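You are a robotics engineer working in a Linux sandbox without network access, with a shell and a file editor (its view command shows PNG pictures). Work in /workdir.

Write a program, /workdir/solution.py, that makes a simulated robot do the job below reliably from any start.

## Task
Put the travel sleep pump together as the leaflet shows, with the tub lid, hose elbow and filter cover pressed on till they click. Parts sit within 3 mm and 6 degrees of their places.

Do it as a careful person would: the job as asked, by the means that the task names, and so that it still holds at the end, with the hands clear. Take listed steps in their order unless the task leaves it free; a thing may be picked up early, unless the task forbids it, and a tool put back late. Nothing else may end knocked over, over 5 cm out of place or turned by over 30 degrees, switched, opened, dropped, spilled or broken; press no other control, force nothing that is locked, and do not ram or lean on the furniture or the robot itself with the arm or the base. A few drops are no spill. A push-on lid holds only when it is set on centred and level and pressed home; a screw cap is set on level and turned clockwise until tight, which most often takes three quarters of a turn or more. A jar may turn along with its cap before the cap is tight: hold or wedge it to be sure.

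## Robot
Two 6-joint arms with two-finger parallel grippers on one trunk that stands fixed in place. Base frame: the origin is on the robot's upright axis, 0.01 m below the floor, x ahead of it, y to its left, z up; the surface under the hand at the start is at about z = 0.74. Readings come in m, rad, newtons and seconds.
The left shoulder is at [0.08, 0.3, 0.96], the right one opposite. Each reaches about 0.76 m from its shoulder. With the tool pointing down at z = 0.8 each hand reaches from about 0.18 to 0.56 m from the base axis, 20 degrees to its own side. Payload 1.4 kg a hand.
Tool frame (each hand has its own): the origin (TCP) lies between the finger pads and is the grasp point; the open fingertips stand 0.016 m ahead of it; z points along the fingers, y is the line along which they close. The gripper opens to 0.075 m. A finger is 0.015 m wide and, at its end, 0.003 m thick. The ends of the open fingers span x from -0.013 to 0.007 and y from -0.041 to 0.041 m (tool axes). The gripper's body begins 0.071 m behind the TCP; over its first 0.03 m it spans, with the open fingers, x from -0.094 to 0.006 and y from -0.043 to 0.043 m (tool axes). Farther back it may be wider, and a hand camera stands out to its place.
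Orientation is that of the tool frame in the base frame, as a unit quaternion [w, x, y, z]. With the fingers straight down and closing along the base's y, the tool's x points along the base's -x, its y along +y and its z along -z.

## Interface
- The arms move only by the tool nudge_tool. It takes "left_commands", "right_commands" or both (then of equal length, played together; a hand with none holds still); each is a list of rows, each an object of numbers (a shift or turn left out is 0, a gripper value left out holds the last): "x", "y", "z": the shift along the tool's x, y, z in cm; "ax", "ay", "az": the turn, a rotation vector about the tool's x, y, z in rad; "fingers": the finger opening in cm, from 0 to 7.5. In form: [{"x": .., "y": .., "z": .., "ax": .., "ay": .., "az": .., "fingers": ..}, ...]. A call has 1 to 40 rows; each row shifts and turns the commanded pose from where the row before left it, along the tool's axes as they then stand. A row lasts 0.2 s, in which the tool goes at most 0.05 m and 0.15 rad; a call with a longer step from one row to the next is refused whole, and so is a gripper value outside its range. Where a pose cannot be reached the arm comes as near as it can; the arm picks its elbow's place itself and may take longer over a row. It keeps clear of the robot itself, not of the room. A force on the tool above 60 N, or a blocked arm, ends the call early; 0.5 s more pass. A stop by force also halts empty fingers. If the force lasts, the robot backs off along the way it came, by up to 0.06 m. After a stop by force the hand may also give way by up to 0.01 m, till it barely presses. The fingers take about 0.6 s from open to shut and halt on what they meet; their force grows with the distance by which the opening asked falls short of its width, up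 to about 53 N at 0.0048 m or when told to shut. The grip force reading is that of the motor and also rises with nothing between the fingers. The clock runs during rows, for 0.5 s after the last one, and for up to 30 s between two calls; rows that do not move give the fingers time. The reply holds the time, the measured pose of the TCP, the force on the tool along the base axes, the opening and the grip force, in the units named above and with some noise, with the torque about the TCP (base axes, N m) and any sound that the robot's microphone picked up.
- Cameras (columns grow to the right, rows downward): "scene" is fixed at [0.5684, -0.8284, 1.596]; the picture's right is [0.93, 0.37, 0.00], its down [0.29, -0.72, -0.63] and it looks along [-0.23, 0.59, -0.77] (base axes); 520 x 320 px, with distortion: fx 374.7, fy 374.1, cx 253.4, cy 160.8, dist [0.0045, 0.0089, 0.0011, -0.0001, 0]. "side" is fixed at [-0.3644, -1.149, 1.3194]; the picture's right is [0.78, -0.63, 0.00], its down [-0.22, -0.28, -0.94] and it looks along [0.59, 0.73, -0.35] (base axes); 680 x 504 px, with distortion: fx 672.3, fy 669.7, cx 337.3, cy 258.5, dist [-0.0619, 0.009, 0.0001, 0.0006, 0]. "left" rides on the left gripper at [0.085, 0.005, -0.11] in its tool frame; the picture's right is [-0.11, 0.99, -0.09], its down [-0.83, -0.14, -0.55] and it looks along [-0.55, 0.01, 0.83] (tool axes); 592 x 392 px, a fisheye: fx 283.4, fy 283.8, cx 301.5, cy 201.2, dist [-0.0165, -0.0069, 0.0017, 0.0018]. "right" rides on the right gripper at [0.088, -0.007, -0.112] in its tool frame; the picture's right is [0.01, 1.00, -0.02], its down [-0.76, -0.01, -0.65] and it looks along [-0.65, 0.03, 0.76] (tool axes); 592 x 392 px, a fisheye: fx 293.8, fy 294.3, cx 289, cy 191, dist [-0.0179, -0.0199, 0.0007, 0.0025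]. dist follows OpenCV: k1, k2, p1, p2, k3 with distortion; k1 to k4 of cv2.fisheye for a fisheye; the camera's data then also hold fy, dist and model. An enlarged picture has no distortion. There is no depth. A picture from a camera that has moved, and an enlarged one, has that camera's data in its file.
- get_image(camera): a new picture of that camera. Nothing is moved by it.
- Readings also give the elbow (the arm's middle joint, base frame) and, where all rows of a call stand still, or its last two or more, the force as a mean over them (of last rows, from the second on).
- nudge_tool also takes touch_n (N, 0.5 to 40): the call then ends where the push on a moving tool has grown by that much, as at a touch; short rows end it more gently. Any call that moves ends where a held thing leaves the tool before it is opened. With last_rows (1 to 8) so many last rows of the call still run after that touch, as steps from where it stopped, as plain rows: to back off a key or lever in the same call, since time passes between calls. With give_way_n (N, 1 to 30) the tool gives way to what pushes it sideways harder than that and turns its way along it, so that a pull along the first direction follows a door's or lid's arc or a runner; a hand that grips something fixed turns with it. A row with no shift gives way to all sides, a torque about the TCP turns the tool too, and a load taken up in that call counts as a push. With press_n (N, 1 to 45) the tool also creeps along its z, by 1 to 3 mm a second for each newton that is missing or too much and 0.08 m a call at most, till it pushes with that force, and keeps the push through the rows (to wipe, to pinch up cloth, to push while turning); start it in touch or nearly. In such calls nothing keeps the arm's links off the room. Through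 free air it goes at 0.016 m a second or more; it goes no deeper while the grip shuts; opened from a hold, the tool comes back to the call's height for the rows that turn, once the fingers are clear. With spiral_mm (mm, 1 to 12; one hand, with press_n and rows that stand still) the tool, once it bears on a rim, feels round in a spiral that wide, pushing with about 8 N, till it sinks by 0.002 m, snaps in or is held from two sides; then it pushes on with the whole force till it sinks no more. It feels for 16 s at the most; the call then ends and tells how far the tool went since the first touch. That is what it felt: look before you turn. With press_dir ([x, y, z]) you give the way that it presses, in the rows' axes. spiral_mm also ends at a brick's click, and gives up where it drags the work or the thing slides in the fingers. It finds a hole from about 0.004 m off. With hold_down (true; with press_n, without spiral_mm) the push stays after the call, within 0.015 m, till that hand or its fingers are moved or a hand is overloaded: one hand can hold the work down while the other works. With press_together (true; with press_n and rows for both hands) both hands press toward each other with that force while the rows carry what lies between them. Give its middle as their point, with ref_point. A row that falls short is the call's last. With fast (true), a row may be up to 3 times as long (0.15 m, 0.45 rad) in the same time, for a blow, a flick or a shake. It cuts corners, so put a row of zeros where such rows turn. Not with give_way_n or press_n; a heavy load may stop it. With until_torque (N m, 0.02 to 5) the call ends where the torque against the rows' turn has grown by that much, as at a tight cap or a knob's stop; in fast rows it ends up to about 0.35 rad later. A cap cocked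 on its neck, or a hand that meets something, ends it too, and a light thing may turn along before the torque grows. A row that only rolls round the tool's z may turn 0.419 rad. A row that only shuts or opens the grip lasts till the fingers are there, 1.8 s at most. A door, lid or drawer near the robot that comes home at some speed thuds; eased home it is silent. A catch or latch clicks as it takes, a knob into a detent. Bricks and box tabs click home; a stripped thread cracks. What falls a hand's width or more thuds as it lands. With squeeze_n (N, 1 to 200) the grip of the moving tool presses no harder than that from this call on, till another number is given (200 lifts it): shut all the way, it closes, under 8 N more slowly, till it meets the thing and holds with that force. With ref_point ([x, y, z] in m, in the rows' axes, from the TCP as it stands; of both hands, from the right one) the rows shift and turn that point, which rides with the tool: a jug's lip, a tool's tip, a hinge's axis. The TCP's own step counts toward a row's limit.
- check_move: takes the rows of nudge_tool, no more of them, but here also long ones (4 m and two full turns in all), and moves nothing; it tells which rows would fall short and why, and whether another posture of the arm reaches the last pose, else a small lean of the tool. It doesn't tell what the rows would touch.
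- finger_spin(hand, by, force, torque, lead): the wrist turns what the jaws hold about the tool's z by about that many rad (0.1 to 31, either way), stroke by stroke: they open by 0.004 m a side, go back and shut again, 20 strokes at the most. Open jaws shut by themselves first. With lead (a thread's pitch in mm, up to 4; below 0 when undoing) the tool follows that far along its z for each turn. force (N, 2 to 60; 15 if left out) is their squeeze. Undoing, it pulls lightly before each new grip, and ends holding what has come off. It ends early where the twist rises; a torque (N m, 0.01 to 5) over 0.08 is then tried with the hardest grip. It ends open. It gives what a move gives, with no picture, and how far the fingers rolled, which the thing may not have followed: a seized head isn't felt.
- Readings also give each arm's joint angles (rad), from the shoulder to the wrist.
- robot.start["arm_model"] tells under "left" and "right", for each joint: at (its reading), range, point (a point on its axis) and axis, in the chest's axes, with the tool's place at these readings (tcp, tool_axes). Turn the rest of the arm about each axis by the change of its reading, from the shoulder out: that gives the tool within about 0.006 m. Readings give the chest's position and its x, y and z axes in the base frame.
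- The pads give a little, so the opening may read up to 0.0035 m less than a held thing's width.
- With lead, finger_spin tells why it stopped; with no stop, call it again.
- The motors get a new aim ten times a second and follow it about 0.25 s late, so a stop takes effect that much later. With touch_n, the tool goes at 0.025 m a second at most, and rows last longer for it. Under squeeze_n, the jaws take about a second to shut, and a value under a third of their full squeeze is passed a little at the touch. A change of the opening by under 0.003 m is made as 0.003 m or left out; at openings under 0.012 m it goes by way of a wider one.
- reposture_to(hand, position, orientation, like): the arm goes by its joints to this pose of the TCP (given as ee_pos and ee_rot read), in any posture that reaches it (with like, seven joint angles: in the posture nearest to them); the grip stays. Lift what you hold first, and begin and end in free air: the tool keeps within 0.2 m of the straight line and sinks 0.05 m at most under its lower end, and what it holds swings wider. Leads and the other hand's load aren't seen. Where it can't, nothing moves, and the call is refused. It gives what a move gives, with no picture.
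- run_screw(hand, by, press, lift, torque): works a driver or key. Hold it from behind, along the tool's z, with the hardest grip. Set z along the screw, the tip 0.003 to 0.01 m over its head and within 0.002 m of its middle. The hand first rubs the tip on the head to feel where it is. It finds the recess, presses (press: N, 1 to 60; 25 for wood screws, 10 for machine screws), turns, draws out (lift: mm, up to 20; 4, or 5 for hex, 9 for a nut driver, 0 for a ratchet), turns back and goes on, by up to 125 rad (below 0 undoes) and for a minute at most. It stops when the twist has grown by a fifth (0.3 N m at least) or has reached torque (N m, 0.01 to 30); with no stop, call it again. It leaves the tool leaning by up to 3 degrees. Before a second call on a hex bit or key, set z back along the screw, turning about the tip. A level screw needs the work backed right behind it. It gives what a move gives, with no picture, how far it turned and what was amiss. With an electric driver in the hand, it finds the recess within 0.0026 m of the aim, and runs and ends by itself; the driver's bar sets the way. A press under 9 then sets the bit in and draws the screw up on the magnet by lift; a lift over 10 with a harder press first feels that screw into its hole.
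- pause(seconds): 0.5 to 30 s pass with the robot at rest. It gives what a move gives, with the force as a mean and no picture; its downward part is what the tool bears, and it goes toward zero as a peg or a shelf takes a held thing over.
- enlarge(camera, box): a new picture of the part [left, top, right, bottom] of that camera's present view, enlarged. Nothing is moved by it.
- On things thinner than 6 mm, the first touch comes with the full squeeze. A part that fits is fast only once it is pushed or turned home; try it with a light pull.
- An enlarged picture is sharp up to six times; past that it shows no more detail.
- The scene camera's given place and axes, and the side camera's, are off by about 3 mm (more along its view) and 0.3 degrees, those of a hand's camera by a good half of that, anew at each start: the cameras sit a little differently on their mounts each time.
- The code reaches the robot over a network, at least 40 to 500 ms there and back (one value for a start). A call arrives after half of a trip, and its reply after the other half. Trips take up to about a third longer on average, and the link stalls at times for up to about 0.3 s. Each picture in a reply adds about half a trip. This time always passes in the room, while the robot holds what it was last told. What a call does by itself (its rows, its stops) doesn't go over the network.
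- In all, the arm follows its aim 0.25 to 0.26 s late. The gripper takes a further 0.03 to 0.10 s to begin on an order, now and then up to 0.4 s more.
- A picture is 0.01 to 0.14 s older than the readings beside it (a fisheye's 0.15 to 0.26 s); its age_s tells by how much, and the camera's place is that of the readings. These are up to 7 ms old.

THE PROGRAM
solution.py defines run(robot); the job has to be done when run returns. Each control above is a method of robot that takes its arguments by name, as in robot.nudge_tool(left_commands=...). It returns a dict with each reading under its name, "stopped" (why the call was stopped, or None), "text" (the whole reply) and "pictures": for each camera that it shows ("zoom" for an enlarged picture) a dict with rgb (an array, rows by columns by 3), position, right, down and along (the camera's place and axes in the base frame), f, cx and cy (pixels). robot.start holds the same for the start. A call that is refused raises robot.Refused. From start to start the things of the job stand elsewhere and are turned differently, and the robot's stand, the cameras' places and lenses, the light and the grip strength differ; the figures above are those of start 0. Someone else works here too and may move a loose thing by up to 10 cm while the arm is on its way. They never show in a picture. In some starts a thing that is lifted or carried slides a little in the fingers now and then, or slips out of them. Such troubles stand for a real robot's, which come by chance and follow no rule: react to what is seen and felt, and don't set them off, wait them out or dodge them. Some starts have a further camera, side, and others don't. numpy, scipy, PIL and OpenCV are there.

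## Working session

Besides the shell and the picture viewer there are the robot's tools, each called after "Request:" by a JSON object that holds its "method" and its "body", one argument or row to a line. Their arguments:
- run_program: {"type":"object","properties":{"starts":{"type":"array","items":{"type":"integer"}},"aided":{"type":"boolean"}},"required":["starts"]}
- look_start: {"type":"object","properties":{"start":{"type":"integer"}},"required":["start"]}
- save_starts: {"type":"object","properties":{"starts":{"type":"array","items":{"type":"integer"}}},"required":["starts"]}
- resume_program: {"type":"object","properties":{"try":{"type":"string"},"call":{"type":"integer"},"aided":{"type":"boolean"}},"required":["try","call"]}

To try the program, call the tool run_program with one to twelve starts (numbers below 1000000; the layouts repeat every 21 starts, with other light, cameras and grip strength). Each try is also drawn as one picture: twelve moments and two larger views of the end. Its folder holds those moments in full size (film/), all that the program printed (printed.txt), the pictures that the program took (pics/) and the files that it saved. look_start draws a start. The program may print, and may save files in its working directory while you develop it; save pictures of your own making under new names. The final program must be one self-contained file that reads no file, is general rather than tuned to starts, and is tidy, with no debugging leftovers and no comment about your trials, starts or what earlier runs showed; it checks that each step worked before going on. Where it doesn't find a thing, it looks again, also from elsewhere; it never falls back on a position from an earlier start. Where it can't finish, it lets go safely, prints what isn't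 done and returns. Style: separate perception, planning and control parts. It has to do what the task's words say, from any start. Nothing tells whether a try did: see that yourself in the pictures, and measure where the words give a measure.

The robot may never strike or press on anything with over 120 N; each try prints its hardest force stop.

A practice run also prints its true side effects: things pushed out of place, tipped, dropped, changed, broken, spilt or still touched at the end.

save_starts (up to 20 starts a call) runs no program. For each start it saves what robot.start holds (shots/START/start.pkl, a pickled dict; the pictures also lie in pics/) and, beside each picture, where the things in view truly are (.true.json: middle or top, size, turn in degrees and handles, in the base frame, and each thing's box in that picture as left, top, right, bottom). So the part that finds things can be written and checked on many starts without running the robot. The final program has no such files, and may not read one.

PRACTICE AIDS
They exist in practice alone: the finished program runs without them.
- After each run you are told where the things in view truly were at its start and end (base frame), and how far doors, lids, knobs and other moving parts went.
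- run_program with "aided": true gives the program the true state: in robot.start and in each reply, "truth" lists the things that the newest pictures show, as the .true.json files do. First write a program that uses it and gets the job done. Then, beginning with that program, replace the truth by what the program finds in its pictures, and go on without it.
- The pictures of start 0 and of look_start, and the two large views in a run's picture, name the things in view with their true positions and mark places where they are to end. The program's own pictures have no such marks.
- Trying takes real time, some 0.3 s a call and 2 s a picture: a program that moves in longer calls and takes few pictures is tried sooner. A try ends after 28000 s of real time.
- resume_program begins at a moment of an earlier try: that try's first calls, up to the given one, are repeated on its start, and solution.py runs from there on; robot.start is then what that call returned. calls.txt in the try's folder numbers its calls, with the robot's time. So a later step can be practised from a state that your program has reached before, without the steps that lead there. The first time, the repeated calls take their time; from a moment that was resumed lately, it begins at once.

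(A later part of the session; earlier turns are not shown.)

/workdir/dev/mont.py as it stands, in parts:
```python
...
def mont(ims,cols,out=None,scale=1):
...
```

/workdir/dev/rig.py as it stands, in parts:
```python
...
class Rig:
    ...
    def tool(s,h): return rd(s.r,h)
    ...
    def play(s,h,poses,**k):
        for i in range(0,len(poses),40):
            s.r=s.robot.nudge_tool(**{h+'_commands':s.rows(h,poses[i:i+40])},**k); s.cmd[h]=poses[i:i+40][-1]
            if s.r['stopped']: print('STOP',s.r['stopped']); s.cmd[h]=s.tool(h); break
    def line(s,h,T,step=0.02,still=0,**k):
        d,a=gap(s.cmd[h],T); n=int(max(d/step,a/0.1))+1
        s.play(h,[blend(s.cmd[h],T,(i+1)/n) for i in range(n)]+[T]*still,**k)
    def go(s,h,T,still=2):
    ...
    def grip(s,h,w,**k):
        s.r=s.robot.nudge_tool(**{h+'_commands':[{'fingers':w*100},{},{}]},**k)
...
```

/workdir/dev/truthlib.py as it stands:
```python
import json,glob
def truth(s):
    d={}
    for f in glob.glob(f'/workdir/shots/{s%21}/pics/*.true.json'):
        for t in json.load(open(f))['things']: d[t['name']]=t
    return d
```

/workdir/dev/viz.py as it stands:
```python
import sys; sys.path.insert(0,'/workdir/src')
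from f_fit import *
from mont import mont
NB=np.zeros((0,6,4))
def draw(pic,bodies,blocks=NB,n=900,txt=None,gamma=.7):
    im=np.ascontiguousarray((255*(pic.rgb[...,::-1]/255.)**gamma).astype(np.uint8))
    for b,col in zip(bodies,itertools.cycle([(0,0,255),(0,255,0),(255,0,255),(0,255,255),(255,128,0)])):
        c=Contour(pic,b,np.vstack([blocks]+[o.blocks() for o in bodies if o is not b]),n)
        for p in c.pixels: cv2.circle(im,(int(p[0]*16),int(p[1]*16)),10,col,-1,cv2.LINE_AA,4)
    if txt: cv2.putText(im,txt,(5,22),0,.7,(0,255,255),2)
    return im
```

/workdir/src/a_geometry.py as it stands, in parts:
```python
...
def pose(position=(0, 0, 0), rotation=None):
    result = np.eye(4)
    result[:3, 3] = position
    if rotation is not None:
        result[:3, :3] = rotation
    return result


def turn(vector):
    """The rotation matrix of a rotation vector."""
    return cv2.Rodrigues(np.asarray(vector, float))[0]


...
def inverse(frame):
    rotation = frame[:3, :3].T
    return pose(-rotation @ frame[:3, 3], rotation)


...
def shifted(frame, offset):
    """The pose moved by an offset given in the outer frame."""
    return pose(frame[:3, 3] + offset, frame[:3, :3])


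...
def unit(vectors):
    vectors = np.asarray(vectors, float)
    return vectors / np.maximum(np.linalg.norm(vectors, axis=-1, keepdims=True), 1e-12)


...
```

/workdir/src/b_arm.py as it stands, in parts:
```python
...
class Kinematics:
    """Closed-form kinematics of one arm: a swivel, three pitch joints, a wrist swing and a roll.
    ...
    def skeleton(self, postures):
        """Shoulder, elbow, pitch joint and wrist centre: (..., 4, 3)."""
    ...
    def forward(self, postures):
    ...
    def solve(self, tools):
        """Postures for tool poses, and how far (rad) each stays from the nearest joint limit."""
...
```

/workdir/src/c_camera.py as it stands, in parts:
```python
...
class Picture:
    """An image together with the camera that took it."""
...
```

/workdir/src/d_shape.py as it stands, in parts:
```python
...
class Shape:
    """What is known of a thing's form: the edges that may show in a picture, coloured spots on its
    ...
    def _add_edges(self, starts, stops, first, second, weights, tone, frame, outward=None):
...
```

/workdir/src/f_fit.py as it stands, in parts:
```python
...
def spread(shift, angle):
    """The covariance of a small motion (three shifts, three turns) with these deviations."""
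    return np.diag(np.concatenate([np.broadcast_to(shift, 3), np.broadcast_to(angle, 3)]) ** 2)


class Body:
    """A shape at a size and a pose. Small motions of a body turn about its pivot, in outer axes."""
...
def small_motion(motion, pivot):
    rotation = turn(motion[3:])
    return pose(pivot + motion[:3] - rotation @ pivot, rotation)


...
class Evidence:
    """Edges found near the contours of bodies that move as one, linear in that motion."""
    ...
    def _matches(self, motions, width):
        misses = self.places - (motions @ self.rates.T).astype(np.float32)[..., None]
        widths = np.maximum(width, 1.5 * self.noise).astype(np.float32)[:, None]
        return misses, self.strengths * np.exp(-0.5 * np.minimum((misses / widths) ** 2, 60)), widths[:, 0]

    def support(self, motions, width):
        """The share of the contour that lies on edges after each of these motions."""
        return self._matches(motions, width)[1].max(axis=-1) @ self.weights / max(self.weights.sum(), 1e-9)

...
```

```bash
cd /workdir && head -56 runs/010_start0/printed.txt | grep -v '^left_\|^clock'
```

```text
go t3.6 [-3.  -5.2  2.5] [-0.5  0.2  0.3] [-3.6, -0.7, -0.2]
 still3 t4.8 [-3.  -5.2  2.5] [-0.5  0.2  0.3] [-4.1, -0.8, 0.3]
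 still3 t5.9 [-3.  -5.2  2.5] [-0.5  0.2  0.3] [-3.7, -0.4, 0.7]
 still3 t7.1 [-3.  -5.2  2.5] [-0.5  0.2  0.3] [-3.8, -0.5, 1.2]
 still10 t9.7 [-3.  -5.2  2.5] [-0.5  0.2  0.3] [-4.5, -0.7, 0.0]
 still10 t12.3 [-3.  -5.2  2.5] [-0.5  0.2  0.3] [-3.5, -0.6, 0.3]
 step[1, 0, 0] t13.1 [-2.5 -4.1  2.3] [-0.5  0.1  0.3] [-4.9, -0.9, 1.0]
 step[0, 1, 0] t13.8 [-1.7 -3.   1.8] [-0.3  0.1  0.3] [-3.0, -0.8, 0.1]
 step[-2, 0, 0] t14.6 [-1.8 -2.5 -0.1] [-0.3  0.3  0.3] [-1.9, -0.8, 0.4]
 step[0, -2, 0] t15.4 [-1.6 -1.5 -0.1] [-0.3  0.3  0.2] [-2.4, 0.5, -0.4]
 down5 t16.6 [-0.2 -0.5  0.4] [-0.3  0.2  0.2] [-3.2, -0.1, 0.7]
 down5 t17.8 [-0.7 -1.   1.5] [-0.3  0.1  0.2] [-0.5, -0.7, 2.3]
 down5 t19.0 [ 0.4 -0.1  0.4] [-0.3  0.1  0.3] [-0.6, 0.1, 2.2]
 down5 t20.1 [-0.1  0.3 -0.2] [-0.3  0.1  0.3] [0.3, 0.4, 0.9]
STOP stopped in row 13 (left hand): the force on the tool changed by as much as was asked; the commanded pose now lies on the row's line, as far along as the tool got
touch t23.4 [ -0.4   0.7 -43.9] [-0.5  0.2  0.3] [3.1, -0.2, 1.8]
 deeper t24.4 [ 0.   0.1 -0.3] [0. 0. 0.] [-5.1, -0.1, 3.7]
 deeper t25.4 [-0.4  0.  -1. ] [-0.   0.1 -0. ] [-3.2, -0.5, 11.0]
 deeper t26.4 [-0.6 -0.8 -1.5] [ 0.3  0.1 -0.2] [3.2, 0.0, 17.0]
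 deeper t27.3 [-0.9 -0.3 -1.8] [ 0.5  0.2 -0.1] [4.0, -0.5, 22.5]
 wait t29.9 [-1.  -0.3 -1.8] [ 0.5  0.2 -0.1] [2.5, 0.1, 21.6]
up t31.5 [ 1.  -0.9  4.1] [ 0.5 -0.5 -0.2] [5.7, -0.8, -2.9]
press10 t34.1 [ 0.3 -0.8 -1. ] [ 0.5 -0.2 -0.2] [2.0, 0.5, 12.8]
press25 t36.7 [-1.1 -0.7 -2.5] [ 0.5  0.3 -0.2] [0.1, -0.3, 26.4]
press45 t39.3 [-5.7 -0.8 -8.5] [ 0.3  1.7 -0.2] [0.3, -0.2, 48.1]
right_ee_pos: [0.29, -0.3867, 0.9924]
right_ee_rot: [-0.004, -0.002, 1.0, 0.0]
right_wrist_force: [0.1, 0.5, -0.5]
right_mean force: [-0.18, -0.06, -0.06]
right_moment: [-0.01, 0.01, 0.03]
right_opening: 0.075
right_grasp_force: 0.1
right_joint angles: [-0.304, 0.065, 0.0, 1.71, 1.374, 1.574, -0.309]
right_elbow: [0.0949, -0.311, 1.223]
left joints allow a turn about the tool's z of: [1.92, -2.094]
chest position: [-0.0006, -0.0003, 0.9601]
chest axes: [[1.0, 0.0, 0.0006], [0.0, 1.0, 0.0005], [-0.0006, -0.0005, 1.0]]
```

```bash
cd /workdir
OPENBLAS_NUM_THREADS=1 python - <<'E'
import sys; sys.path.insert(0,'/workdir/dev')
from calib import *
ims=[]
for s in (105,107,110):
    for l in pickle.load(open(f'runs/009_start{s}/log.pkl','rb')):
        if l['tag']=='self' and l['cam']=='left': ims.append((255*(l['pic']['rgb'][...,::-1]/255.)**.5).astype(np.uint8)); print(l['open'],l['pic']['f'])
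mont(ims[:6],3,'view/a.png',.8)
E
```

```text
{'left': 0.075, 'right': 0.075} 649.8
{'left': 0.0296, 'right': 0.075} 1100.6
{'left': 0.0749, 'right': 0.0749} 614.9
{'left': 0.0302, 'right': 0.0749} 1050.8
{'left': 0.0752, 'right': 0.0752} 653.4
{'left': 0.0304, 'right': 0.0752} 1103.3
```

View /workdir/view/a.png

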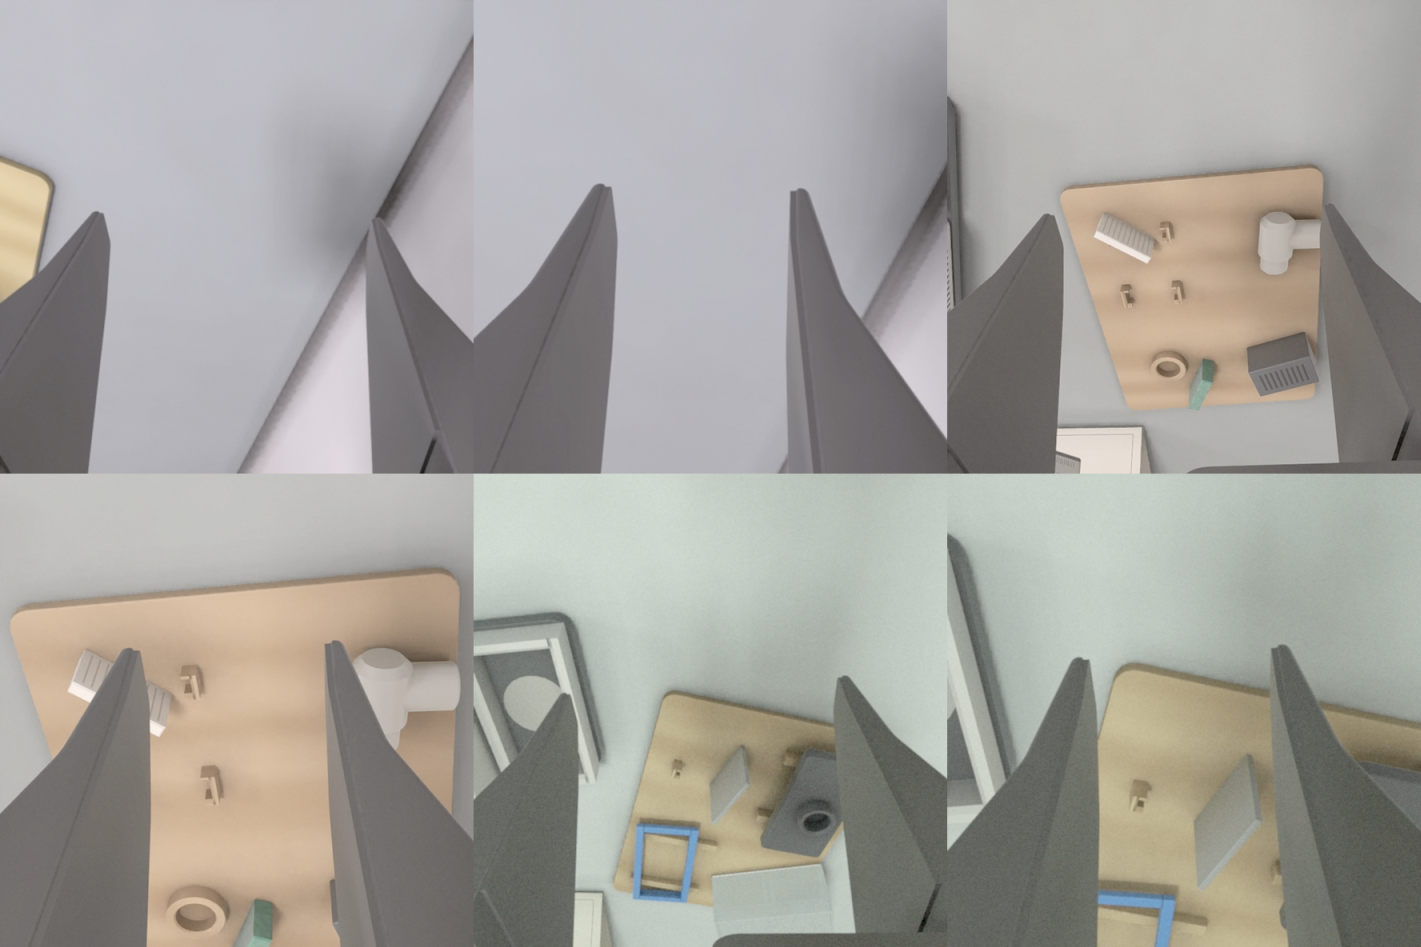

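```bash
cd /workdir && cat > dev/calfinger.py <<'E'
import sys; sys.path.insert(0,'/workdir/dev')
from calib import *
def tips(p,op):
    s=Shape()
    for sg in(1,-1):
        P=np.array([(6,p['t2'],-28),(p['xf'],p['t1'],p['z1']),(p['xt'],p['t0'],p['z0']),(p['xt']-1,p['t0']-.6,p['zt']),(p['xt']-1,p['y0'],p['zt']),(p['b0'],p['y1'],p['zt']),(-17,p['y2'],0),(-40,p['y3'],-30)])
        P=(P+[0,op*500,0])*[1,sg,1]
        out=np.array([(0,sg,0),(0,sg,0),(0,sg,1),(0,0,1),(0,-sg,1),(0,-sg,0),(0,-sg,0)],float)
        s._add_edges(P[:-1],P[1:],[1,0,0],np.zeros(3),(1,0),DARK,np.eye(4),out)
    s.middle=np.zeros(3); return s
p=dict(t2=13,xf=5.5,t1=7,z1=-14,xt=3,t0=2.5,z0=14,zt=15.5,y0=0.,b0=-4,y1=0.,y2=0.,y3=0.)
V={}
for s in (105,106,107,108,110,111,113,116):
    for l in pickle.load(open(f'runs/009_start{s}/log.pkl','rb')):
        if l['tag']!='self': continue
        h=l['cam'];pic=Picture(l['pic']); pic.pose=inverse(l['tool'][h])@pic.pose
        V.setdefault((s,h),[]).append((pic,l['open'][h]))
keys=list(p); X={}
for k,vs in V.items():
    X[k]=Fit([(pic,Body(tips(p,op),1,np.eye(4)),NB) for pic,op in vs],spread(.0025,.003),vs[0][0].pose[:3,3]).vector
p0=dict(p)
for reach in(3,2,2,1.5,1,1,1,1,1,1):
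    nk=len(keys);H=np.zeros((nk+6*len(V),)*2);g=np.zeros(len(H));sup=[]
    for i,(k,vs) in enumerate(V.items()):
        eye=vs[0][0].pose[:3,3]
        for pic,op in vs:
            sh=tips(p,op);D=[(tips({**p,kk:p[kk]+.01},op).ends-sh.ends)/.01 for kk in keys]
            b=Body(sh,1,small_motion(X[k],eye)); e=Evidence([(pic,b,NB)],eye,reach*MM,600);c=e.contours[0]
            mis,mat,w=e._matches(np.zeros(6),reach*MM/3 if reach>1 else 0); mat=mat*e.strengths; shs=mat/(mat.sum(-1,keepdims=True)+.15)
            J=np.zeros((len(w),len(H))); J[:,nk+6*i:nk+6*i+6]=e.rates
            for j,d in enumerate(D):
                dp=(d[c.edges,1]*(1-c.shares[:,None])+d[c.edges,0]*c.shares[:,None]); J[:,j]=(dp*c.pulls).sum(1)
            W=e.weights/w**2*.1; H+=(J.T*(shs.sum(1)*W))@J; g+=((shs*mis).sum(1)*W)@J; sup.append(e.support(np.zeros(6),.3*MM))
    Pi=np.r_[[1/4.]*nk,np.tile(1/np.array([.002]*3+[.003]*3)**2,len(V))]
    x=np.linalg.solve(H+np.diag(Pi),g-Pi*np.r_[[p[k]-p0[k] for k in keys],np.concatenate(list(X.values()))])
    for j,k in enumerate(keys): p[k]+=x[j]
    for i,k in enumerate(V): X[k]=X[k]+x[nk+6*i:nk+6*i+6]
sd=np.sqrt(np.diag(np.linalg.inv(H+np.diag(Pi))))
print(np.round(sup,2),' '.join(f'{k}={p[k]:.2f}(±{sd[j]:.1f})' for j,k in enumerate(keys)))
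for k in X: print(k,np.round(X[k]*1e3,1),np.round(V[k][0][0].pose[:3,:3].T@X[k][:3]*1e3,1), np.round(Fit([(pic,Body(tips(p,op),1,np.eye(4)),NB) for pic,op in V[k][:1]],spread(.0025,.003),V[k][0][0].pose[:3,3]).vector*1e3,1))
mont([draw(pic,[Body(tips(p,op),1,small_motion(X[k],pic.pose[:3,3]))],n=200) for k in list(V)[:3] for pic,op in V[k]],3,'view/a.png',.8)
E
OPENBLAS_NUM_THREADS=1 python dev/calfinger.py
```

```text
[0.88 0.94 0.9  0.84 0.96 0.91 0.93 0.91 0.9  0.92 0.92 0.9  0.89 0.9  0.96 0.89 0.83 0.86 0.94 0.94 0.96 0.93 0.95 0.94 0.95 0.88 0.92 0.92 0.87 0.86 0.93 0.92] t2=13.21(±0.2) xf=5.85(±0.2) t1=7.67(±0.1) z1=-14.36(±0.3) xt=6.37(±0.2) t0=2.44(±0.0) z0=12.56(±0.3) zt=13.12(±0.3) y0=0.20(±0.0) b0=-4.55(±0.3) y1=0.05(±0.0) y2=0.07(±0.0) y3=1.10(±0.0)
(105, 'left') [-0.2 -2.5 -0.2  1.4  0.8  2.2] [-2.5  0.2 -0.1] [-0.  -3.1 -0.1  0.9  0.2 -1.5]
(105, 'right') [ 1.9 -0.1  0.2  1.7  0.7  3.4] [ 0.1 -1.5 -1.1] [ 1.9 -0.7  0.2  0.1  0.2  0.6]
(106, 'left') [1.5 0.7 2.7 0.5 0.4 0.8] [ 0.3 -2.9  1.2] [ 1.5  0.5  2.9 -0.   0.1 -0.3]
(106, 'right') [-0.7 -2.2  0.7  0.2 -0.1  3.6] [-2.3 -0.3  0.8] [-0.7 -2.4  0.7 -1.   0.   2.7]
(107, 'left') [ 3.8 -1.  -0.3  1.8  2.2 -1. ] [-1.2 -2.6 -2.7] [ 3.9 -1.1 -0.3  2.   1.6 -1.9]
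(107, 'right') [-2.1  1.3  3.4 -1.9  1.7  1.4] [ 1.1 -0.6  4. ] [-2.   1.5  3.4 -1.9  1.2  2.8]
(108, 'left') [ 1.3 -2.4 -1.7 -0.2  1.7 -1.1] [-2.3  0.2 -2.2] [ 1.4 -2.3 -1.4 -0.   1.3 -0.5]
(108, 'right') [-0.  -0.3  5.4  0.1  1.   2.6] [ 0.1 -3.3  4.3] [-0.  -0.5  5.4 -0.5  0.9  0.9]
(110, 'left') [-0.1  0.3  2.8 -4.2  1.3 -0.6] [ 0.5 -1.8  2.1] [ 0.   0.8  2.8 -2.6  0.3  1.8]
(110, 'right') [-1.2 -0.8  0.2  2.5 -0.   5. ] [-0.9  0.6  0.9] [-1.2 -1.4  0.3  0.7 -0.3  1.5]
(111, 'left') [ 1.1 -2.5  1.2  2.1  0.3 -1.7] [-2.6 -1.5  0.2] [ 1.2 -2.4  1.2  1.7  0.2 -0.9]
(111, 'right') [-0.5 -1.4  0.5  0.5 -1.   0.1] [-1.4  0.   0.7] [-0.7 -1.5  0.4  0.4 -0.8 -0.1]
(113, 'left') [ 2.4 -0.7  3.2 -2.1  0.5 -3.5] [-0.6 -3.8  1.1] [ 2.4 -0.1  3.2 -0.5  0.3 -0.6]
(113, 'right') [-1.6  1.2  2.1 -0.6 -0.2  2.7] [0.9 0.1 2.8] [-1.8  0.9  2.  -1.4 -0.1  1.4]
(116, 'left') [ 0.5 -2.4  3.3  1.2  0.9  2.7] [-2.3 -2.3  2.4] [ 0.5 -2.8  3.  -0.   0.5  0.4]
(116, 'right') [-2.8 -0.3  3.4  1.8  1.1  2.8] [-0.8  0.2  4.3] [-2.9 -0.7  3.5  1.1  0.6  0.8]
```

```bash
cd /workdir
cat > solution.py <<'E'
import sys; sys.path.insert(0,'/workdir/dev')
from rig import *
def run(robot):
    g=Rig(robot); h='left'
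    D=np.diag([-1,1,-1.])
    def err(T):
        t=g.tool(h); return (t[:3,3]-T[:3,3])*1e3
    def f(T): return '%s %.1f°'%(np.round(err(T),1).tolist(),gap(g.tool(h),T)[1]/DEG)
    g.grip(h,0.0)
    Ts=[pose((.42,.33,.85),D),pose((.6,.2,.87),turn([0,0,.5])@turn([0,-35*DEG,0])@D),pose((.4,.15,.9),turn([0,0,-1.5])@turn([0,-20*DEG,0])@D)]
    for mode in('tiny4','tiny12','still12','dither'):
        for T in Ts:
            g.go(h,T,still=0); out=[f(T)]
            for rep in range(2):
                if mode[:4]=='tiny': g.play(h,[shifted(T,[0,0,2e-5*(i%2==0)]) for i in range(int(mode[4:]))])
                elif mode=='still12': g.play(h,[shifted(T,[0,0,2e-4])]+[T]*11)
                else:
                    q=g.k[h].solve(T)[0]
                    g.play(h,[g.k[h].forward(q+np.array([1,1,-1,1,1,1])*.008*(1-i/11)*(-1)**(i//2)) for i in range(12)])
                out.append(f(T))
            print(mode,*out)
    print(robot.check_move(left_commands=[{}])['text'])
    L=[]
    for tilt,p in((0,(.42,.33)),(35,(.62,.33))):
        T=pose((*p,.79),turn([0,-tilt*DEG,0])@D); g.go(h,shifted(T,[0,0,.05])); g.line(h,T)
        for i in range(30):
            T=shifted(T,[0,0,-.004]); g.play(h,[T]); L.append((g.cmd[h],g.tool(h),g.r[h+'_wrist_force'],g.r[h+'_moment']))
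            if g.r[h+'_wrist_force'][2]>28: break
        for d in([6,0,0],[6,0,0],[0,6,0],[0,-6,0],[0,-6,0],[0,6,0],[-6,0,0],[0,0,.1],[0,0,-.1],[0,0,.1],[0,0,-.1]):
            T=shifted(T,np.array(d)*MM); g.play(h,[T]); L.append((g.cmd[h],g.tool(h),g.r[h+'_wrist_force'],g.r[h+'_moment']))
        g.line(h,shifted(T,[0,0,.06]))
    for c,t,F,M in L:
        if F[2]>6: print(np.round((c[:3,3]-t[:3,3])*1e3,1).tolist(),F)
    pickle.dump(L,open('press.pkl','wb'))
E
```

```text
(no output)
```

Request:
{"method": "run_program", "body": {
  "starts": [0]
}}

```text
start 0: the program ran to its end; ended at 148 s after 95 calls; force stops 0; side effects: none; picture: runs/011_start0/film.png
truly, at the start (base frame, m): travel sleep pump middle [0.428, -0.25, 0.788], turned -9.0 degrees; water tub middle [0.469, -0.509, 0.779], turned -32.0 degrees; baffle middle [0.397, -0.495, 0.774], turned 50.0 degrees; tub seal middle [0.3, -0.438, 0.759], turned -58.0 degrees; pleated filter middle [0.411, -0.012, 0.763], turned -159.0 degrees; coarse filter middle [0.42, -0.068, 0.763], turned 100.0 degrees; tub lid middle [0.353, -0.582, 0.776], turned -97.0 degrees; hose elbow middle [0.449, 0.039, 0.761], turned -45.0 degrees; filter cover middle [0.581, 0.037, 0.766], turned -10.0 degrees; parts board middle [0.325, -0.503, 0.751], turned -129.0 degrees
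truly, at the end (base frame, m): travel sleep pump middle [0.428, -0.25, 0.788], turned -9.0 degrees; water tub middle [0.469, -0.509, 0.779], turned -32.0 degrees; baffle middle [0.397, -0.495, 0.774], turned 50.0 degrees; tub seal middle [0.3, -0.438, 0.759], turned -58.0 degrees; pleated filter middle [0.411, -0.012, 0.763], turned -159.0 degrees; coarse filter middle [0.42, -0.068, 0.763], turned 100.0 degrees; tub lid middle [0.353, -0.582, 0.776], turned -97.0 degrees; hose elbow middle [0.449, 0.039, 0.761], turned -45.0 degrees; filter cover middle [0.581, 0.037, 0.766], turned -10.0 degrees; parts board middle [0.325, -0.503, 0.751], turned -129.0 degrees; parts board middle [0.535, -0.005, 0.749], turned -113.0 degrees
tiny4 [-3.1, -4.6, 2.7] 0.6° [-3.3, -4.9, 2.1] 0.7° [-3.3, -4.9, 2.1] 0.7°
tiny4 [-4.0, 1.4, 0.2] 0.6° [-4.0, 1.1, 0.4] 0.6° [-4.0, 1.1, 0.4] 0.6°
tiny4 [0.4, 0.3, -1.1] 0.2° [0.1, -0.2, -1.1] 0.2° [0.1, -0.2, -1.1] 0.2°
tiny12 [2.3, 0.9, -0.8] 0.3° [2.0, 0.8, -1.0] 0.4° [2.0, 0.8, -1.0] 0.4°
tiny12 [0.3, -2.4, -1.8] 0.8° [0.9, -3.0, -1.2] 0.8° [0.9, -3.0, -1.2] 0.8°
tiny12 [1.4, 0.1, -1.1] 0.5° [1.3, -0.1, -1.1] 0.5° [1.3, -0.1, -1.1] 0.5°
still12 [-1.9, 0.6, 0.4] 0.7° [-0.3, 0.5, 0.4] 0.7° [0.9, 0.2, 1.0] 0.7°
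still12 [-1.2, 2.4, 0.5] 0.6° [-0.7, 1.1, 1.3] 0.4° [-0.9, -0.1, 1.0] 0.6°
still12 [3.0, 1.4, -0.1] 0.5° [2.6, 1.5, -0.1] 0.5° [1.2, 1.3, -0.3] 0.5°
dither [1.0, -1.0, 1.2] 0.5° [-0.9, 0.8, -0.7] 0.4° [1.3, 0.6, 0.1] 0.4°
dither [-0.4, -0.4, -1.5] 0.6° [1.3, 0.3, 0.4] 0.3° [1.4, -0.4, 0.2] 0.1°
dither [1.4, 1.7, -1.8] 0.7° [1.4, 0.4, 0.1] 0.4° [0.3, 0.4, -0.7] 0.2°
every row is in reach
[-0.4, 0.3, -5.2] [-4.1, -0.7, 9.3]
[0.0, -0.4, -8.5] [-1.9, -0.4, 16.8]
[0.4, -0.4, -11.7] [-0.3, -0.8, 24.0]
[3.0, -0.2, -14.1] [1.4, 0.5, 30.4]
[8.0, 0.2, -14.4] [-0.1, 0.3, 30.3]
[11.1, 0.0, -15.8] [-1.6, 0.4, 27.1]
[11.3, 3.2, -16.1] [0.8, -2.1, 27.3]
[11.7, -0.2, -15.6] [2.1, 0.5, 26.5]
[12.2, -5.0, -15.5] [1.1, 2.0, 27.4]
[12.3, -1.6, -15.5] [2.2, -0.7, 27.5]
[8.3, -1.1, -14.9] [3.1, -1.2, 27.1]
[8.3, -1.1, -14.8] [3.0, -1.3, 27.8]
[8.0, -1.3, -14.8] [0.4, 0.3, 29.5]
[7.8, -1.2, -14.7] [-0.4, 0.1, 28.6]
[8.1, -0.6, -14.8] [0.0, 0.2, 29.0]
[-3.9, 7.4, -6.3] [-9.2, -3.9, 9.5]
[-3.9, 7.5, -9.5] [-11.5, -4.4, 13.2]
[-3.9, 7.3, -12.4] [-13.3, -4.3, 20.8]
[-3.4, 7.4, -15.2] [-23.4, -5.9, 27.7]
[-2.7, 7.3, -16.5] [-25.1, -6.4, 32.0]
[4.0, 7.2, -13.8] [-27.6, -6.4, 32.4]
[9.6, 7.1, -13.8] [-31.2, -7.0, 34.2]
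[9.5, 11.7, -13.6] [-30.2, -10.2, 34.0]
[9.4, 7.4, -13.9] [-25.4, -4.9, 34.3]
[9.8, 2.9, -14.0] [-16.6, -0.7, 31.6]
[9.6, 7.2, -13.9] [-25.0, -6.6, 33.2]
[3.5, 7.0, -15.5] [-14.3, -4.8, 32.4]
[3.6, 7.1, -14.3] [-25.1, -6.3, 31.5]
[3.6, 7.1, -14.4] [-24.6, -5.1, 32.4]
[3.6, 7.1, -14.3] [-24.2, -6.0, 32.5]
[3.9, 7.3, -14.1] [-17.2, -4.3, 32.6]
```

```bash
cd /workdir && OPENBLAS_NUM_THREADS=1 python - <<'E'
import sys; sys.path.insert(0,'/workdir/dev')
from rig import *
L=pickle.load(open('runs/011_start0/press.pkl','rb'))
d=pickle.load(open('shots/0/start.pkl','rb'));k=Kinematics(d['arm_model']['left'],np.array(d['chest position']))
for c,t,F,M in L:
    print(np.round(t[:3,3]*1e3,1).tolist(),np.round((c[:3,3]-t[:3,3])*1e3,1).tolist(),np.round((k.solve(c)[0]-k.solve(t)[0])*1e3).astype(int).tolist(),F,M)
E
sed -n 60,66p runs/011_start0/calls.txt | cut -c1-300
```

```text
[420.6, 330.6, 787.5] [-0.6, -0.6, -1.5] [-2, 6, -3, 2, 2, -10] [-1.0, 0.1, 1.5] [0.02, 0.03, -0.02]
[420.3, 331.5, 783.1] [-0.3, -1.5, -1.1] [-4, 6, -5, 4, 2, -10] [-0.1, 0.7, 1.4] [-0.02, 0.06, 0.0]
[420.2, 331.4, 779.0] [-0.2, -1.4, -1.0] [-4, 6, -5, 5, 2, -10] [-0.2, -0.3, 1.1] [0.01, 0.03, -0.03]
[420.5, 331.2, 775.0] [-0.5, -1.2, -1.0] [-3, 5, -4, 4, 2, -9] [-0.1, 0.4, 1.7] [-0.06, 0.05, -0.01]
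[420.4, 329.7, 770.8] [-0.4, 0.3, -0.8] [1, 4, -3, 2, 2, -5] [0.7, 0.3, 1.6] [0.03, 0.04, -0.07]
[420.3, 329.9, 767.6] [-0.3, 0.1, -1.6] [0, 8, -5, 3, 2, -6] [-0.3, 0.3, 1.1] [0.02, 0.03, -0.03]
[420.3, 330.2, 763.5] [-0.3, -0.2, -1.5] [-1, 7, -5, 4, 2, -7] [-0.5, 0.0, 1.2] [-0.03, 0.0, -0.02]
[420.1, 330.3, 759.0] [-0.1, -0.3, -1.0] [-1, 7, -7, 6, 2, -7] [-0.6, -0.4, 1.8] [0.02, 0.02, -0.01]
[420.5, 330.1, 756.0] [-0.5, -0.1, -2.0] [1, 8, -4, 2, 0, -7] [0.2, 1.0, 2.8] [-0.05, -0.02, 0.0]
[420.4, 329.7, 755.2] [-0.4, 0.3, -5.2] [2, 14, -1, -10, 0, -6] [-4.1, -0.7, 9.3] [-0.07, -0.06, -0.05]
[420.0, 330.4, 754.5] [0.0, -0.4, -8.5] [0, 18, 7, -27, 0, -6] [-1.9, -0.4, 16.8] [-0.06, -0.08, -0.04]
[419.6, 330.4, 753.7] [0.4, -0.4, -11.7] [0, 24, 11, -41, 0, -6] [-0.3, -0.8, 24.0] [0.01, -0.13, -0.03]
[417.0, 330.2, 752.1] [3.0, -0.2, -14.1] [-1, 26, 16, -62, 0, -7] [1.4, 0.5, 30.4] [-0.04, -0.17, -0.05]
[418.0, 329.8, 752.4] [8.0, 0.2, -14.4] [-1, 30, 6, -70, 1, -7] [-0.1, 0.3, 30.3] [-0.03, -0.15, 0.03]
[420.9, 330.0, 753.8] [11.1, 0.0, -15.8] [-1, 28, 11, -89, 0, -7] [-1.6, 0.4, 27.1] [0.0, -0.12, -0.03]
[420.7, 332.8, 754.1] [11.3, 3.2, -16.1] [1, 29, 9, -90, 12, -1] [0.8, -2.1, 27.3] [0.04, -0.04, -0.08]
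[420.3, 330.2, 753.6] [11.7, -0.2, -15.6] [-3, 26, 13, -93, 4, -10] [2.1, 0.5, 26.5] [-0.08, -0.07, 0.0]
[419.8, 329.0, 753.5] [12.2, -5.0, -15.5] [-7, 27, 10, -90, -16, -14] [1.1, 2.0, 27.4] [-0.08, -0.02, 0.04]
[419.7, 331.6, 753.5] [12.3, -1.6, -15.5] [-2, 28, 8, -90, -10, -4] [2.2, -0.7, 27.5] [0.04, -0.12, -0.01]
[417.7, 331.1, 752.9] [8.3, -1.1, -14.9] [0, 29, 9, -75, -11, -1] [3.1, -1.2, 27.1] [0.03, 0.01, 0.01]
[417.7, 331.1, 752.9] [8.3, -1.1, -14.8] [0, 30, 6, -72, -11, -1] [3.0, -1.3, 27.8] [0.01, -0.04, 0.01]
[418.0, 331.3, 752.8] [8.0, -1.3, -14.8] [-1, 24, 17, -82, -9, -3] [0.4, 0.3, 29.5] [-0.02, -0.15, -0.09]
[418.2, 331.2, 752.8] [7.8, -1.2, -14.7] [0, 23, 18, -83, -9, -2] [-0.4, 0.1, 28.6] [0.01, -0.13, -0.02]
[417.9, 330.6, 752.8] [8.1, -0.6, -14.8] [1, 24, 16, -82, -9, -3] [0.0, 0.2, 29.0] [0.01, -0.14, -0.01]
[624.7, 322.6, 790.4] [-4.7, 7.4, -4.4] [7, 2, 9, 5, 30, -31] [-4.2, -5.5, 3.7] [0.72, -0.42, -0.09]
[624.9, 322.5, 786.7] [-4.9, 7.5, -4.7] [7, 2, 10, 4, 29, -29] [-2.2, -5.0, 3.5] [0.68, -0.34, -0.04]
[625.3, 322.4, 782.9] [-5.3, 7.6, -4.9] [8, 1, 13, 2, 29, -29] [-1.4, -5.6, 3.6] [0.63, -0.33, -0.07]
[625.2, 322.2, 778.0] [-5.2, 7.8, -4.0] [8, 1, 8, 9, 29, -29] [-3.8, -4.9, 4.0] [0.63, -0.34, -0.07]
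[625.2, 322.6, 774.4] [-5.2, 7.4, -4.4] [7, 1, 8, 8, 29, -29] [-1.6, -4.9, 3.8] [0.63, -0.31, -0.1]
[624.7, 322.4, 770.9] [-4.7, 7.6, -4.9] [8, 4, 4, 9, 29, -29] [-2.0, -4.1, 4.0] [0.6, -0.3, -0.1]
[624.9, 322.3, 765.0] [-4.9, 7.7, -3.0] [8, -1, 8, 9, 28, -25] [-8.5, -4.9, 5.1] [0.61, -0.37, -0.07]
[624.8, 322.9, 762.8] [-4.8, 7.1, -4.8] [7, 4, 5, 9, 27, -28] [-7.9, -6.1, 4.9] [0.65, -0.3, -0.09]
[624.6, 322.2, 759.3] [-4.6, 7.8, -5.3] [10, 5, 6, 5, 22, -23] [-3.2, -4.7, 5.0] [0.63, -0.32, -0.08]
[623.8, 322.5, 754.1] [-3.8, 7.5, -4.1] [8, 3, 6, 3, 26, -27] [-6.4, -5.0, 3.7] [0.5, -0.24, -0.07]
[624.0, 322.4, 749.3] [-4.0, 7.6, -3.3] [8, 2, 4, 8, 28, -25] [-3.3, -4.5, 4.2] [0.59, -0.32, -0.06]
[623.9, 322.6, 748.3] [-3.9, 7.4, -6.3] [7, 9, 4, 1, 28, -26] [-9.2, -3.9, 9.5] [0.5, -0.18, -0.12]
[623.9, 322.5, 747.5] [-3.9, 7.5, -9.5] [8, 15, 7, -10, 25, -25] [-11.5, -4.4, 13.2] [0.52, -0.3, -0.08]
[623.9, 322.7, 746.4] [-3.9, 7.3, -12.4] [7, 20, 11, -22, 28, -26] [-13.3, -4.3, 20.8] [0.83, -0.84, -0.01]
[623.4, 322.6, 745.2] [-3.4, 7.4, -15.2] [8, 28, 9, -30, 25, -26] [-23.4, -5.9, 27.7] [0.84, -1.13, 0.0]
[622.7, 322.7, 742.5] [-2.7, 7.3, -16.5] [8, 30, 14, -43, 24, -24] [-25.1, -6.4, 32.0] [0.88, -1.17, 0.03]
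[622.0, 322.8, 739.8] [4.0, 7.2, -13.8] [8, 32, 10, -68, 26, -35] [-27.6, -6.4, 32.4] [1.07, -1.17, -0.09]
[622.4, 322.9, 739.8] [9.6, 7.1, -13.8] [9, 39, 3, -89, 21, -38] [-31.2, -7.0, 34.2] [1.29, -1.69, -0.03]
[622.5, 324.3, 739.6] [9.5, 11.7, -13.6] [15, 38, 6, -92, 24, -39] [-30.2, -10.2, 34.0] [1.56, -1.64, 0.03]
[622.6, 322.6, 739.9] [9.4, 7.4, -13.9] [8, 35, 12, -99, 27, -48] [-25.4, -4.9, 34.3] [0.74, -0.87, -0.31]
[622.2, 321.1, 740.0] [9.8, 2.9, -14.0] [1, 40, 3, -89, 22, -41] [-16.6, -0.7, 31.6] [0.32, -0.08, -0.34]
[622.4, 322.8, 739.9] [9.6, 7.2, -13.9] [9, 39, 2, -88, 17, -34] [-25.0, -6.6, 33.2] [1.21, -1.25, 0.06]
[622.5, 323.0, 741.5] [3.5, 7.0, -15.5] [6, 36, 7, -65, 30, -39] [-14.3, -4.8, 32.4] [0.71, 0.23, -0.2]
[622.4, 322.9, 740.4] [3.6, 7.1, -14.3] [7, 32, 10, -67, 29, -37] [-25.1, -6.3, 31.5] [0.9, -1.11, -0.14]
[622.4, 322.9, 740.4] [3.6, 7.1, -14.4] [7, 33, 10, -67, 29, -39] [-24.6, -5.1, 32.4] [0.89, -1.11, -0.09]
[622.4, 322.9, 740.4] [3.6, 7.1, -14.3] [7, 32, 10, -67, 29, -39] [-24.2, -6.0, 32.5] [0.84, -1.02, -0.1]
[622.1, 322.7, 740.1] [3.9, 7.3, -14.1] [7, 32, 11, -69, 29, -39] [-17.2, -4.3, 32.6] [0.78, -0.17, -0.22]
60 118.0 s nudge_tool
61 118.8 s nudge_tool
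62 119.6 s nudge_tool
63 120.3 s nudge_tool
64 121.1 s nudge_tool
65 122.5 s nudge_tool
66 124.5 s nudge_tool
```

```bash
cd /workdir && cat > solution.py <<'E'
import sys; sys.path.insert(0,'/workdir/dev')
from rig import *
def run(robot):
    g=Rig(robot); h='left'; k=g.k[h]
    D=np.diag([-1,1,-1.]); L=[]
    def log(tag): L.append((tag,g.cmd[h],g.tool(h),g.r[h+'_wrist_force'],g.r[h+'_moment'],g.r[h+'_joint angles']))
    g.grip(h,0.0)
    T=pose((.58,.3,.86),turn([0,-35*DEG,0])@D)
    def wave(tag,**kw):
        q=k.solve(g.cmd[h])[0]
        for s in [1]*8+[-1]*8+[.1,-.1]*3:
            q=q+s*np.array([3,3,-3,8,8,8])*.001; g.play(h,[k.forward(q)],**kw); log(tag)
    g.go(h,T); wave('plain'); wave('touch',touch_n=40)
    g.line(h,shifted(T,[0,0,-.10])); g.line(h,shifted(T,[0,0,-.122]),step=.004); log('contact'); g.line(h,T); wave('after')
    g.go(h,pose((.42,.33,.85),D)); g.go(h,T); wave('after2')
    pickle.dump(L,open('wave.pkl','wb'))
E
```

```text
(no output)
```

Request:
{"method": "run_program", "body": {
  "starts": [0]
}}

```text
start 0: the program ran to its end; ended at 83 s after 95 calls; force stops 0; side effects: none; picture: runs/012_start0/film.png
truly, at the start (base frame, m): travel sleep pump middle [0.428, -0.25, 0.788], turned -9.0 degrees; water tub middle [0.469, -0.509, 0.779], turned -32.0 degrees; baffle middle [0.397, -0.495, 0.774], turned 50.0 degrees; tub seal middle [0.3, -0.438, 0.759], turned -58.0 degrees; pleated filter middle [0.411, -0.012, 0.763], turned -159.0 degrees; coarse filter middle [0.42, -0.068, 0.763], turned 100.0 degrees; tub lid middle [0.353, -0.582, 0.776], turned -97.0 degrees; hose elbow middle [0.449, 0.039, 0.761], turned -45.0 degrees; filter cover middle [0.581, 0.037, 0.766], turned -10.0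 degrees; parts board middle [0.325, -0.503, 0.751], turned -129.0 degrees
truly, at the end (base frame, m): travel sleep pump middle [0.428, -0.25, 0.788], turned -9.0 degrees; water tub middle [0.469, -0.509, 0.779], turned -32.0 degrees; baffle middle [0.397, -0.495, 0.774], turned 50.0 degrees; tub seal middle [0.3, -0.438, 0.759], turned -58.0 degrees; pleated filter middle [0.411, -0.012, 0.763], turned -159.0 degrees; coarse filter middle [0.42, -0.068, 0.763], turned 100.0 degrees; tub lid middle [0.353, -0.582, 0.776], turned -97.0 degrees; hose elbow middle [0.449, 0.039, 0.761], turned -45.0 degrees; filter cover middle [0.581, 0.037, 0.766], turned -10.0 degrees; parts board middle [0.325, -0.503, 0.751], turned -129.0 degrees; parts board middle [0.535, -0.005, 0.749], turned -113.0 degrees
```

```bash
cd /workdir && cat > dev/wave.py <<'E'
import sys,glob; sys.path.insert(0,'/workdir/dev')
from rig import *
L=pickle.load(open(sorted(glob.glob('runs/*/wave.pkl'))[-1],'rb'))
d=pickle.load(open('shots/0/start.pkl','rb'));k=Kinematics(d['arm_model']['left'],np.array(d['chest position']))
def axes(k,q):
    S=k.skeleton(q); T=k.forward(q); side=np.array([-np.sin(q[0]),np.cos(q[0]),0])
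    a5=-np.cross(side,unit(S[3]-S[2]))
    return np.array([UP,side,side,side,a5,T[:3,2]]),np.array([k.foot,S[0],S[1],S[2],S[3],S[3]]),S,T
C=np.array([k.solve(l[1])[0] for l in L]);Q=np.array([k.solve(l[2])[0] for l in L]);tau=[]
for l,q in zip(L,Q):
    A,P,S,T=axes(k,q); tau.append((A*(np.cross(T[:3,3]-P,l[3])+l[4])).sum(1))
tau=np.array(tau)
im=np.full((6*170,1400,3),255,np.uint8); x=np.linspace(20,1380,len(L))
for j in range(6):
    sc=3000 if j<3 else 1200; y0=j*170+85; m=np.median(C[:,j]); cv2.line(im,(0,y0),(1400,y0),(200,200,200))
    for v,c in((C[:,j]-m)*sc,(255,0,0)),((Q[:,j]-m)*sc,(0,0,255)),(tau[:,j]*(20 if j<3 else 150),(0,160,0)):
        p=np.c_[x,y0-np.clip(v,-84,84)].astype(np.int32); cv2.polylines(im,[p],False,c,1,cv2.LINE_AA)
        for a in p: cv2.circle(im,tuple(a.tolist()),2,c,-1)
cv2.imwrite('view/a.png',im)
E
OPENBLAS_NUM_THREADS=1 python dev/wave.py
```

```text
(no output)
```

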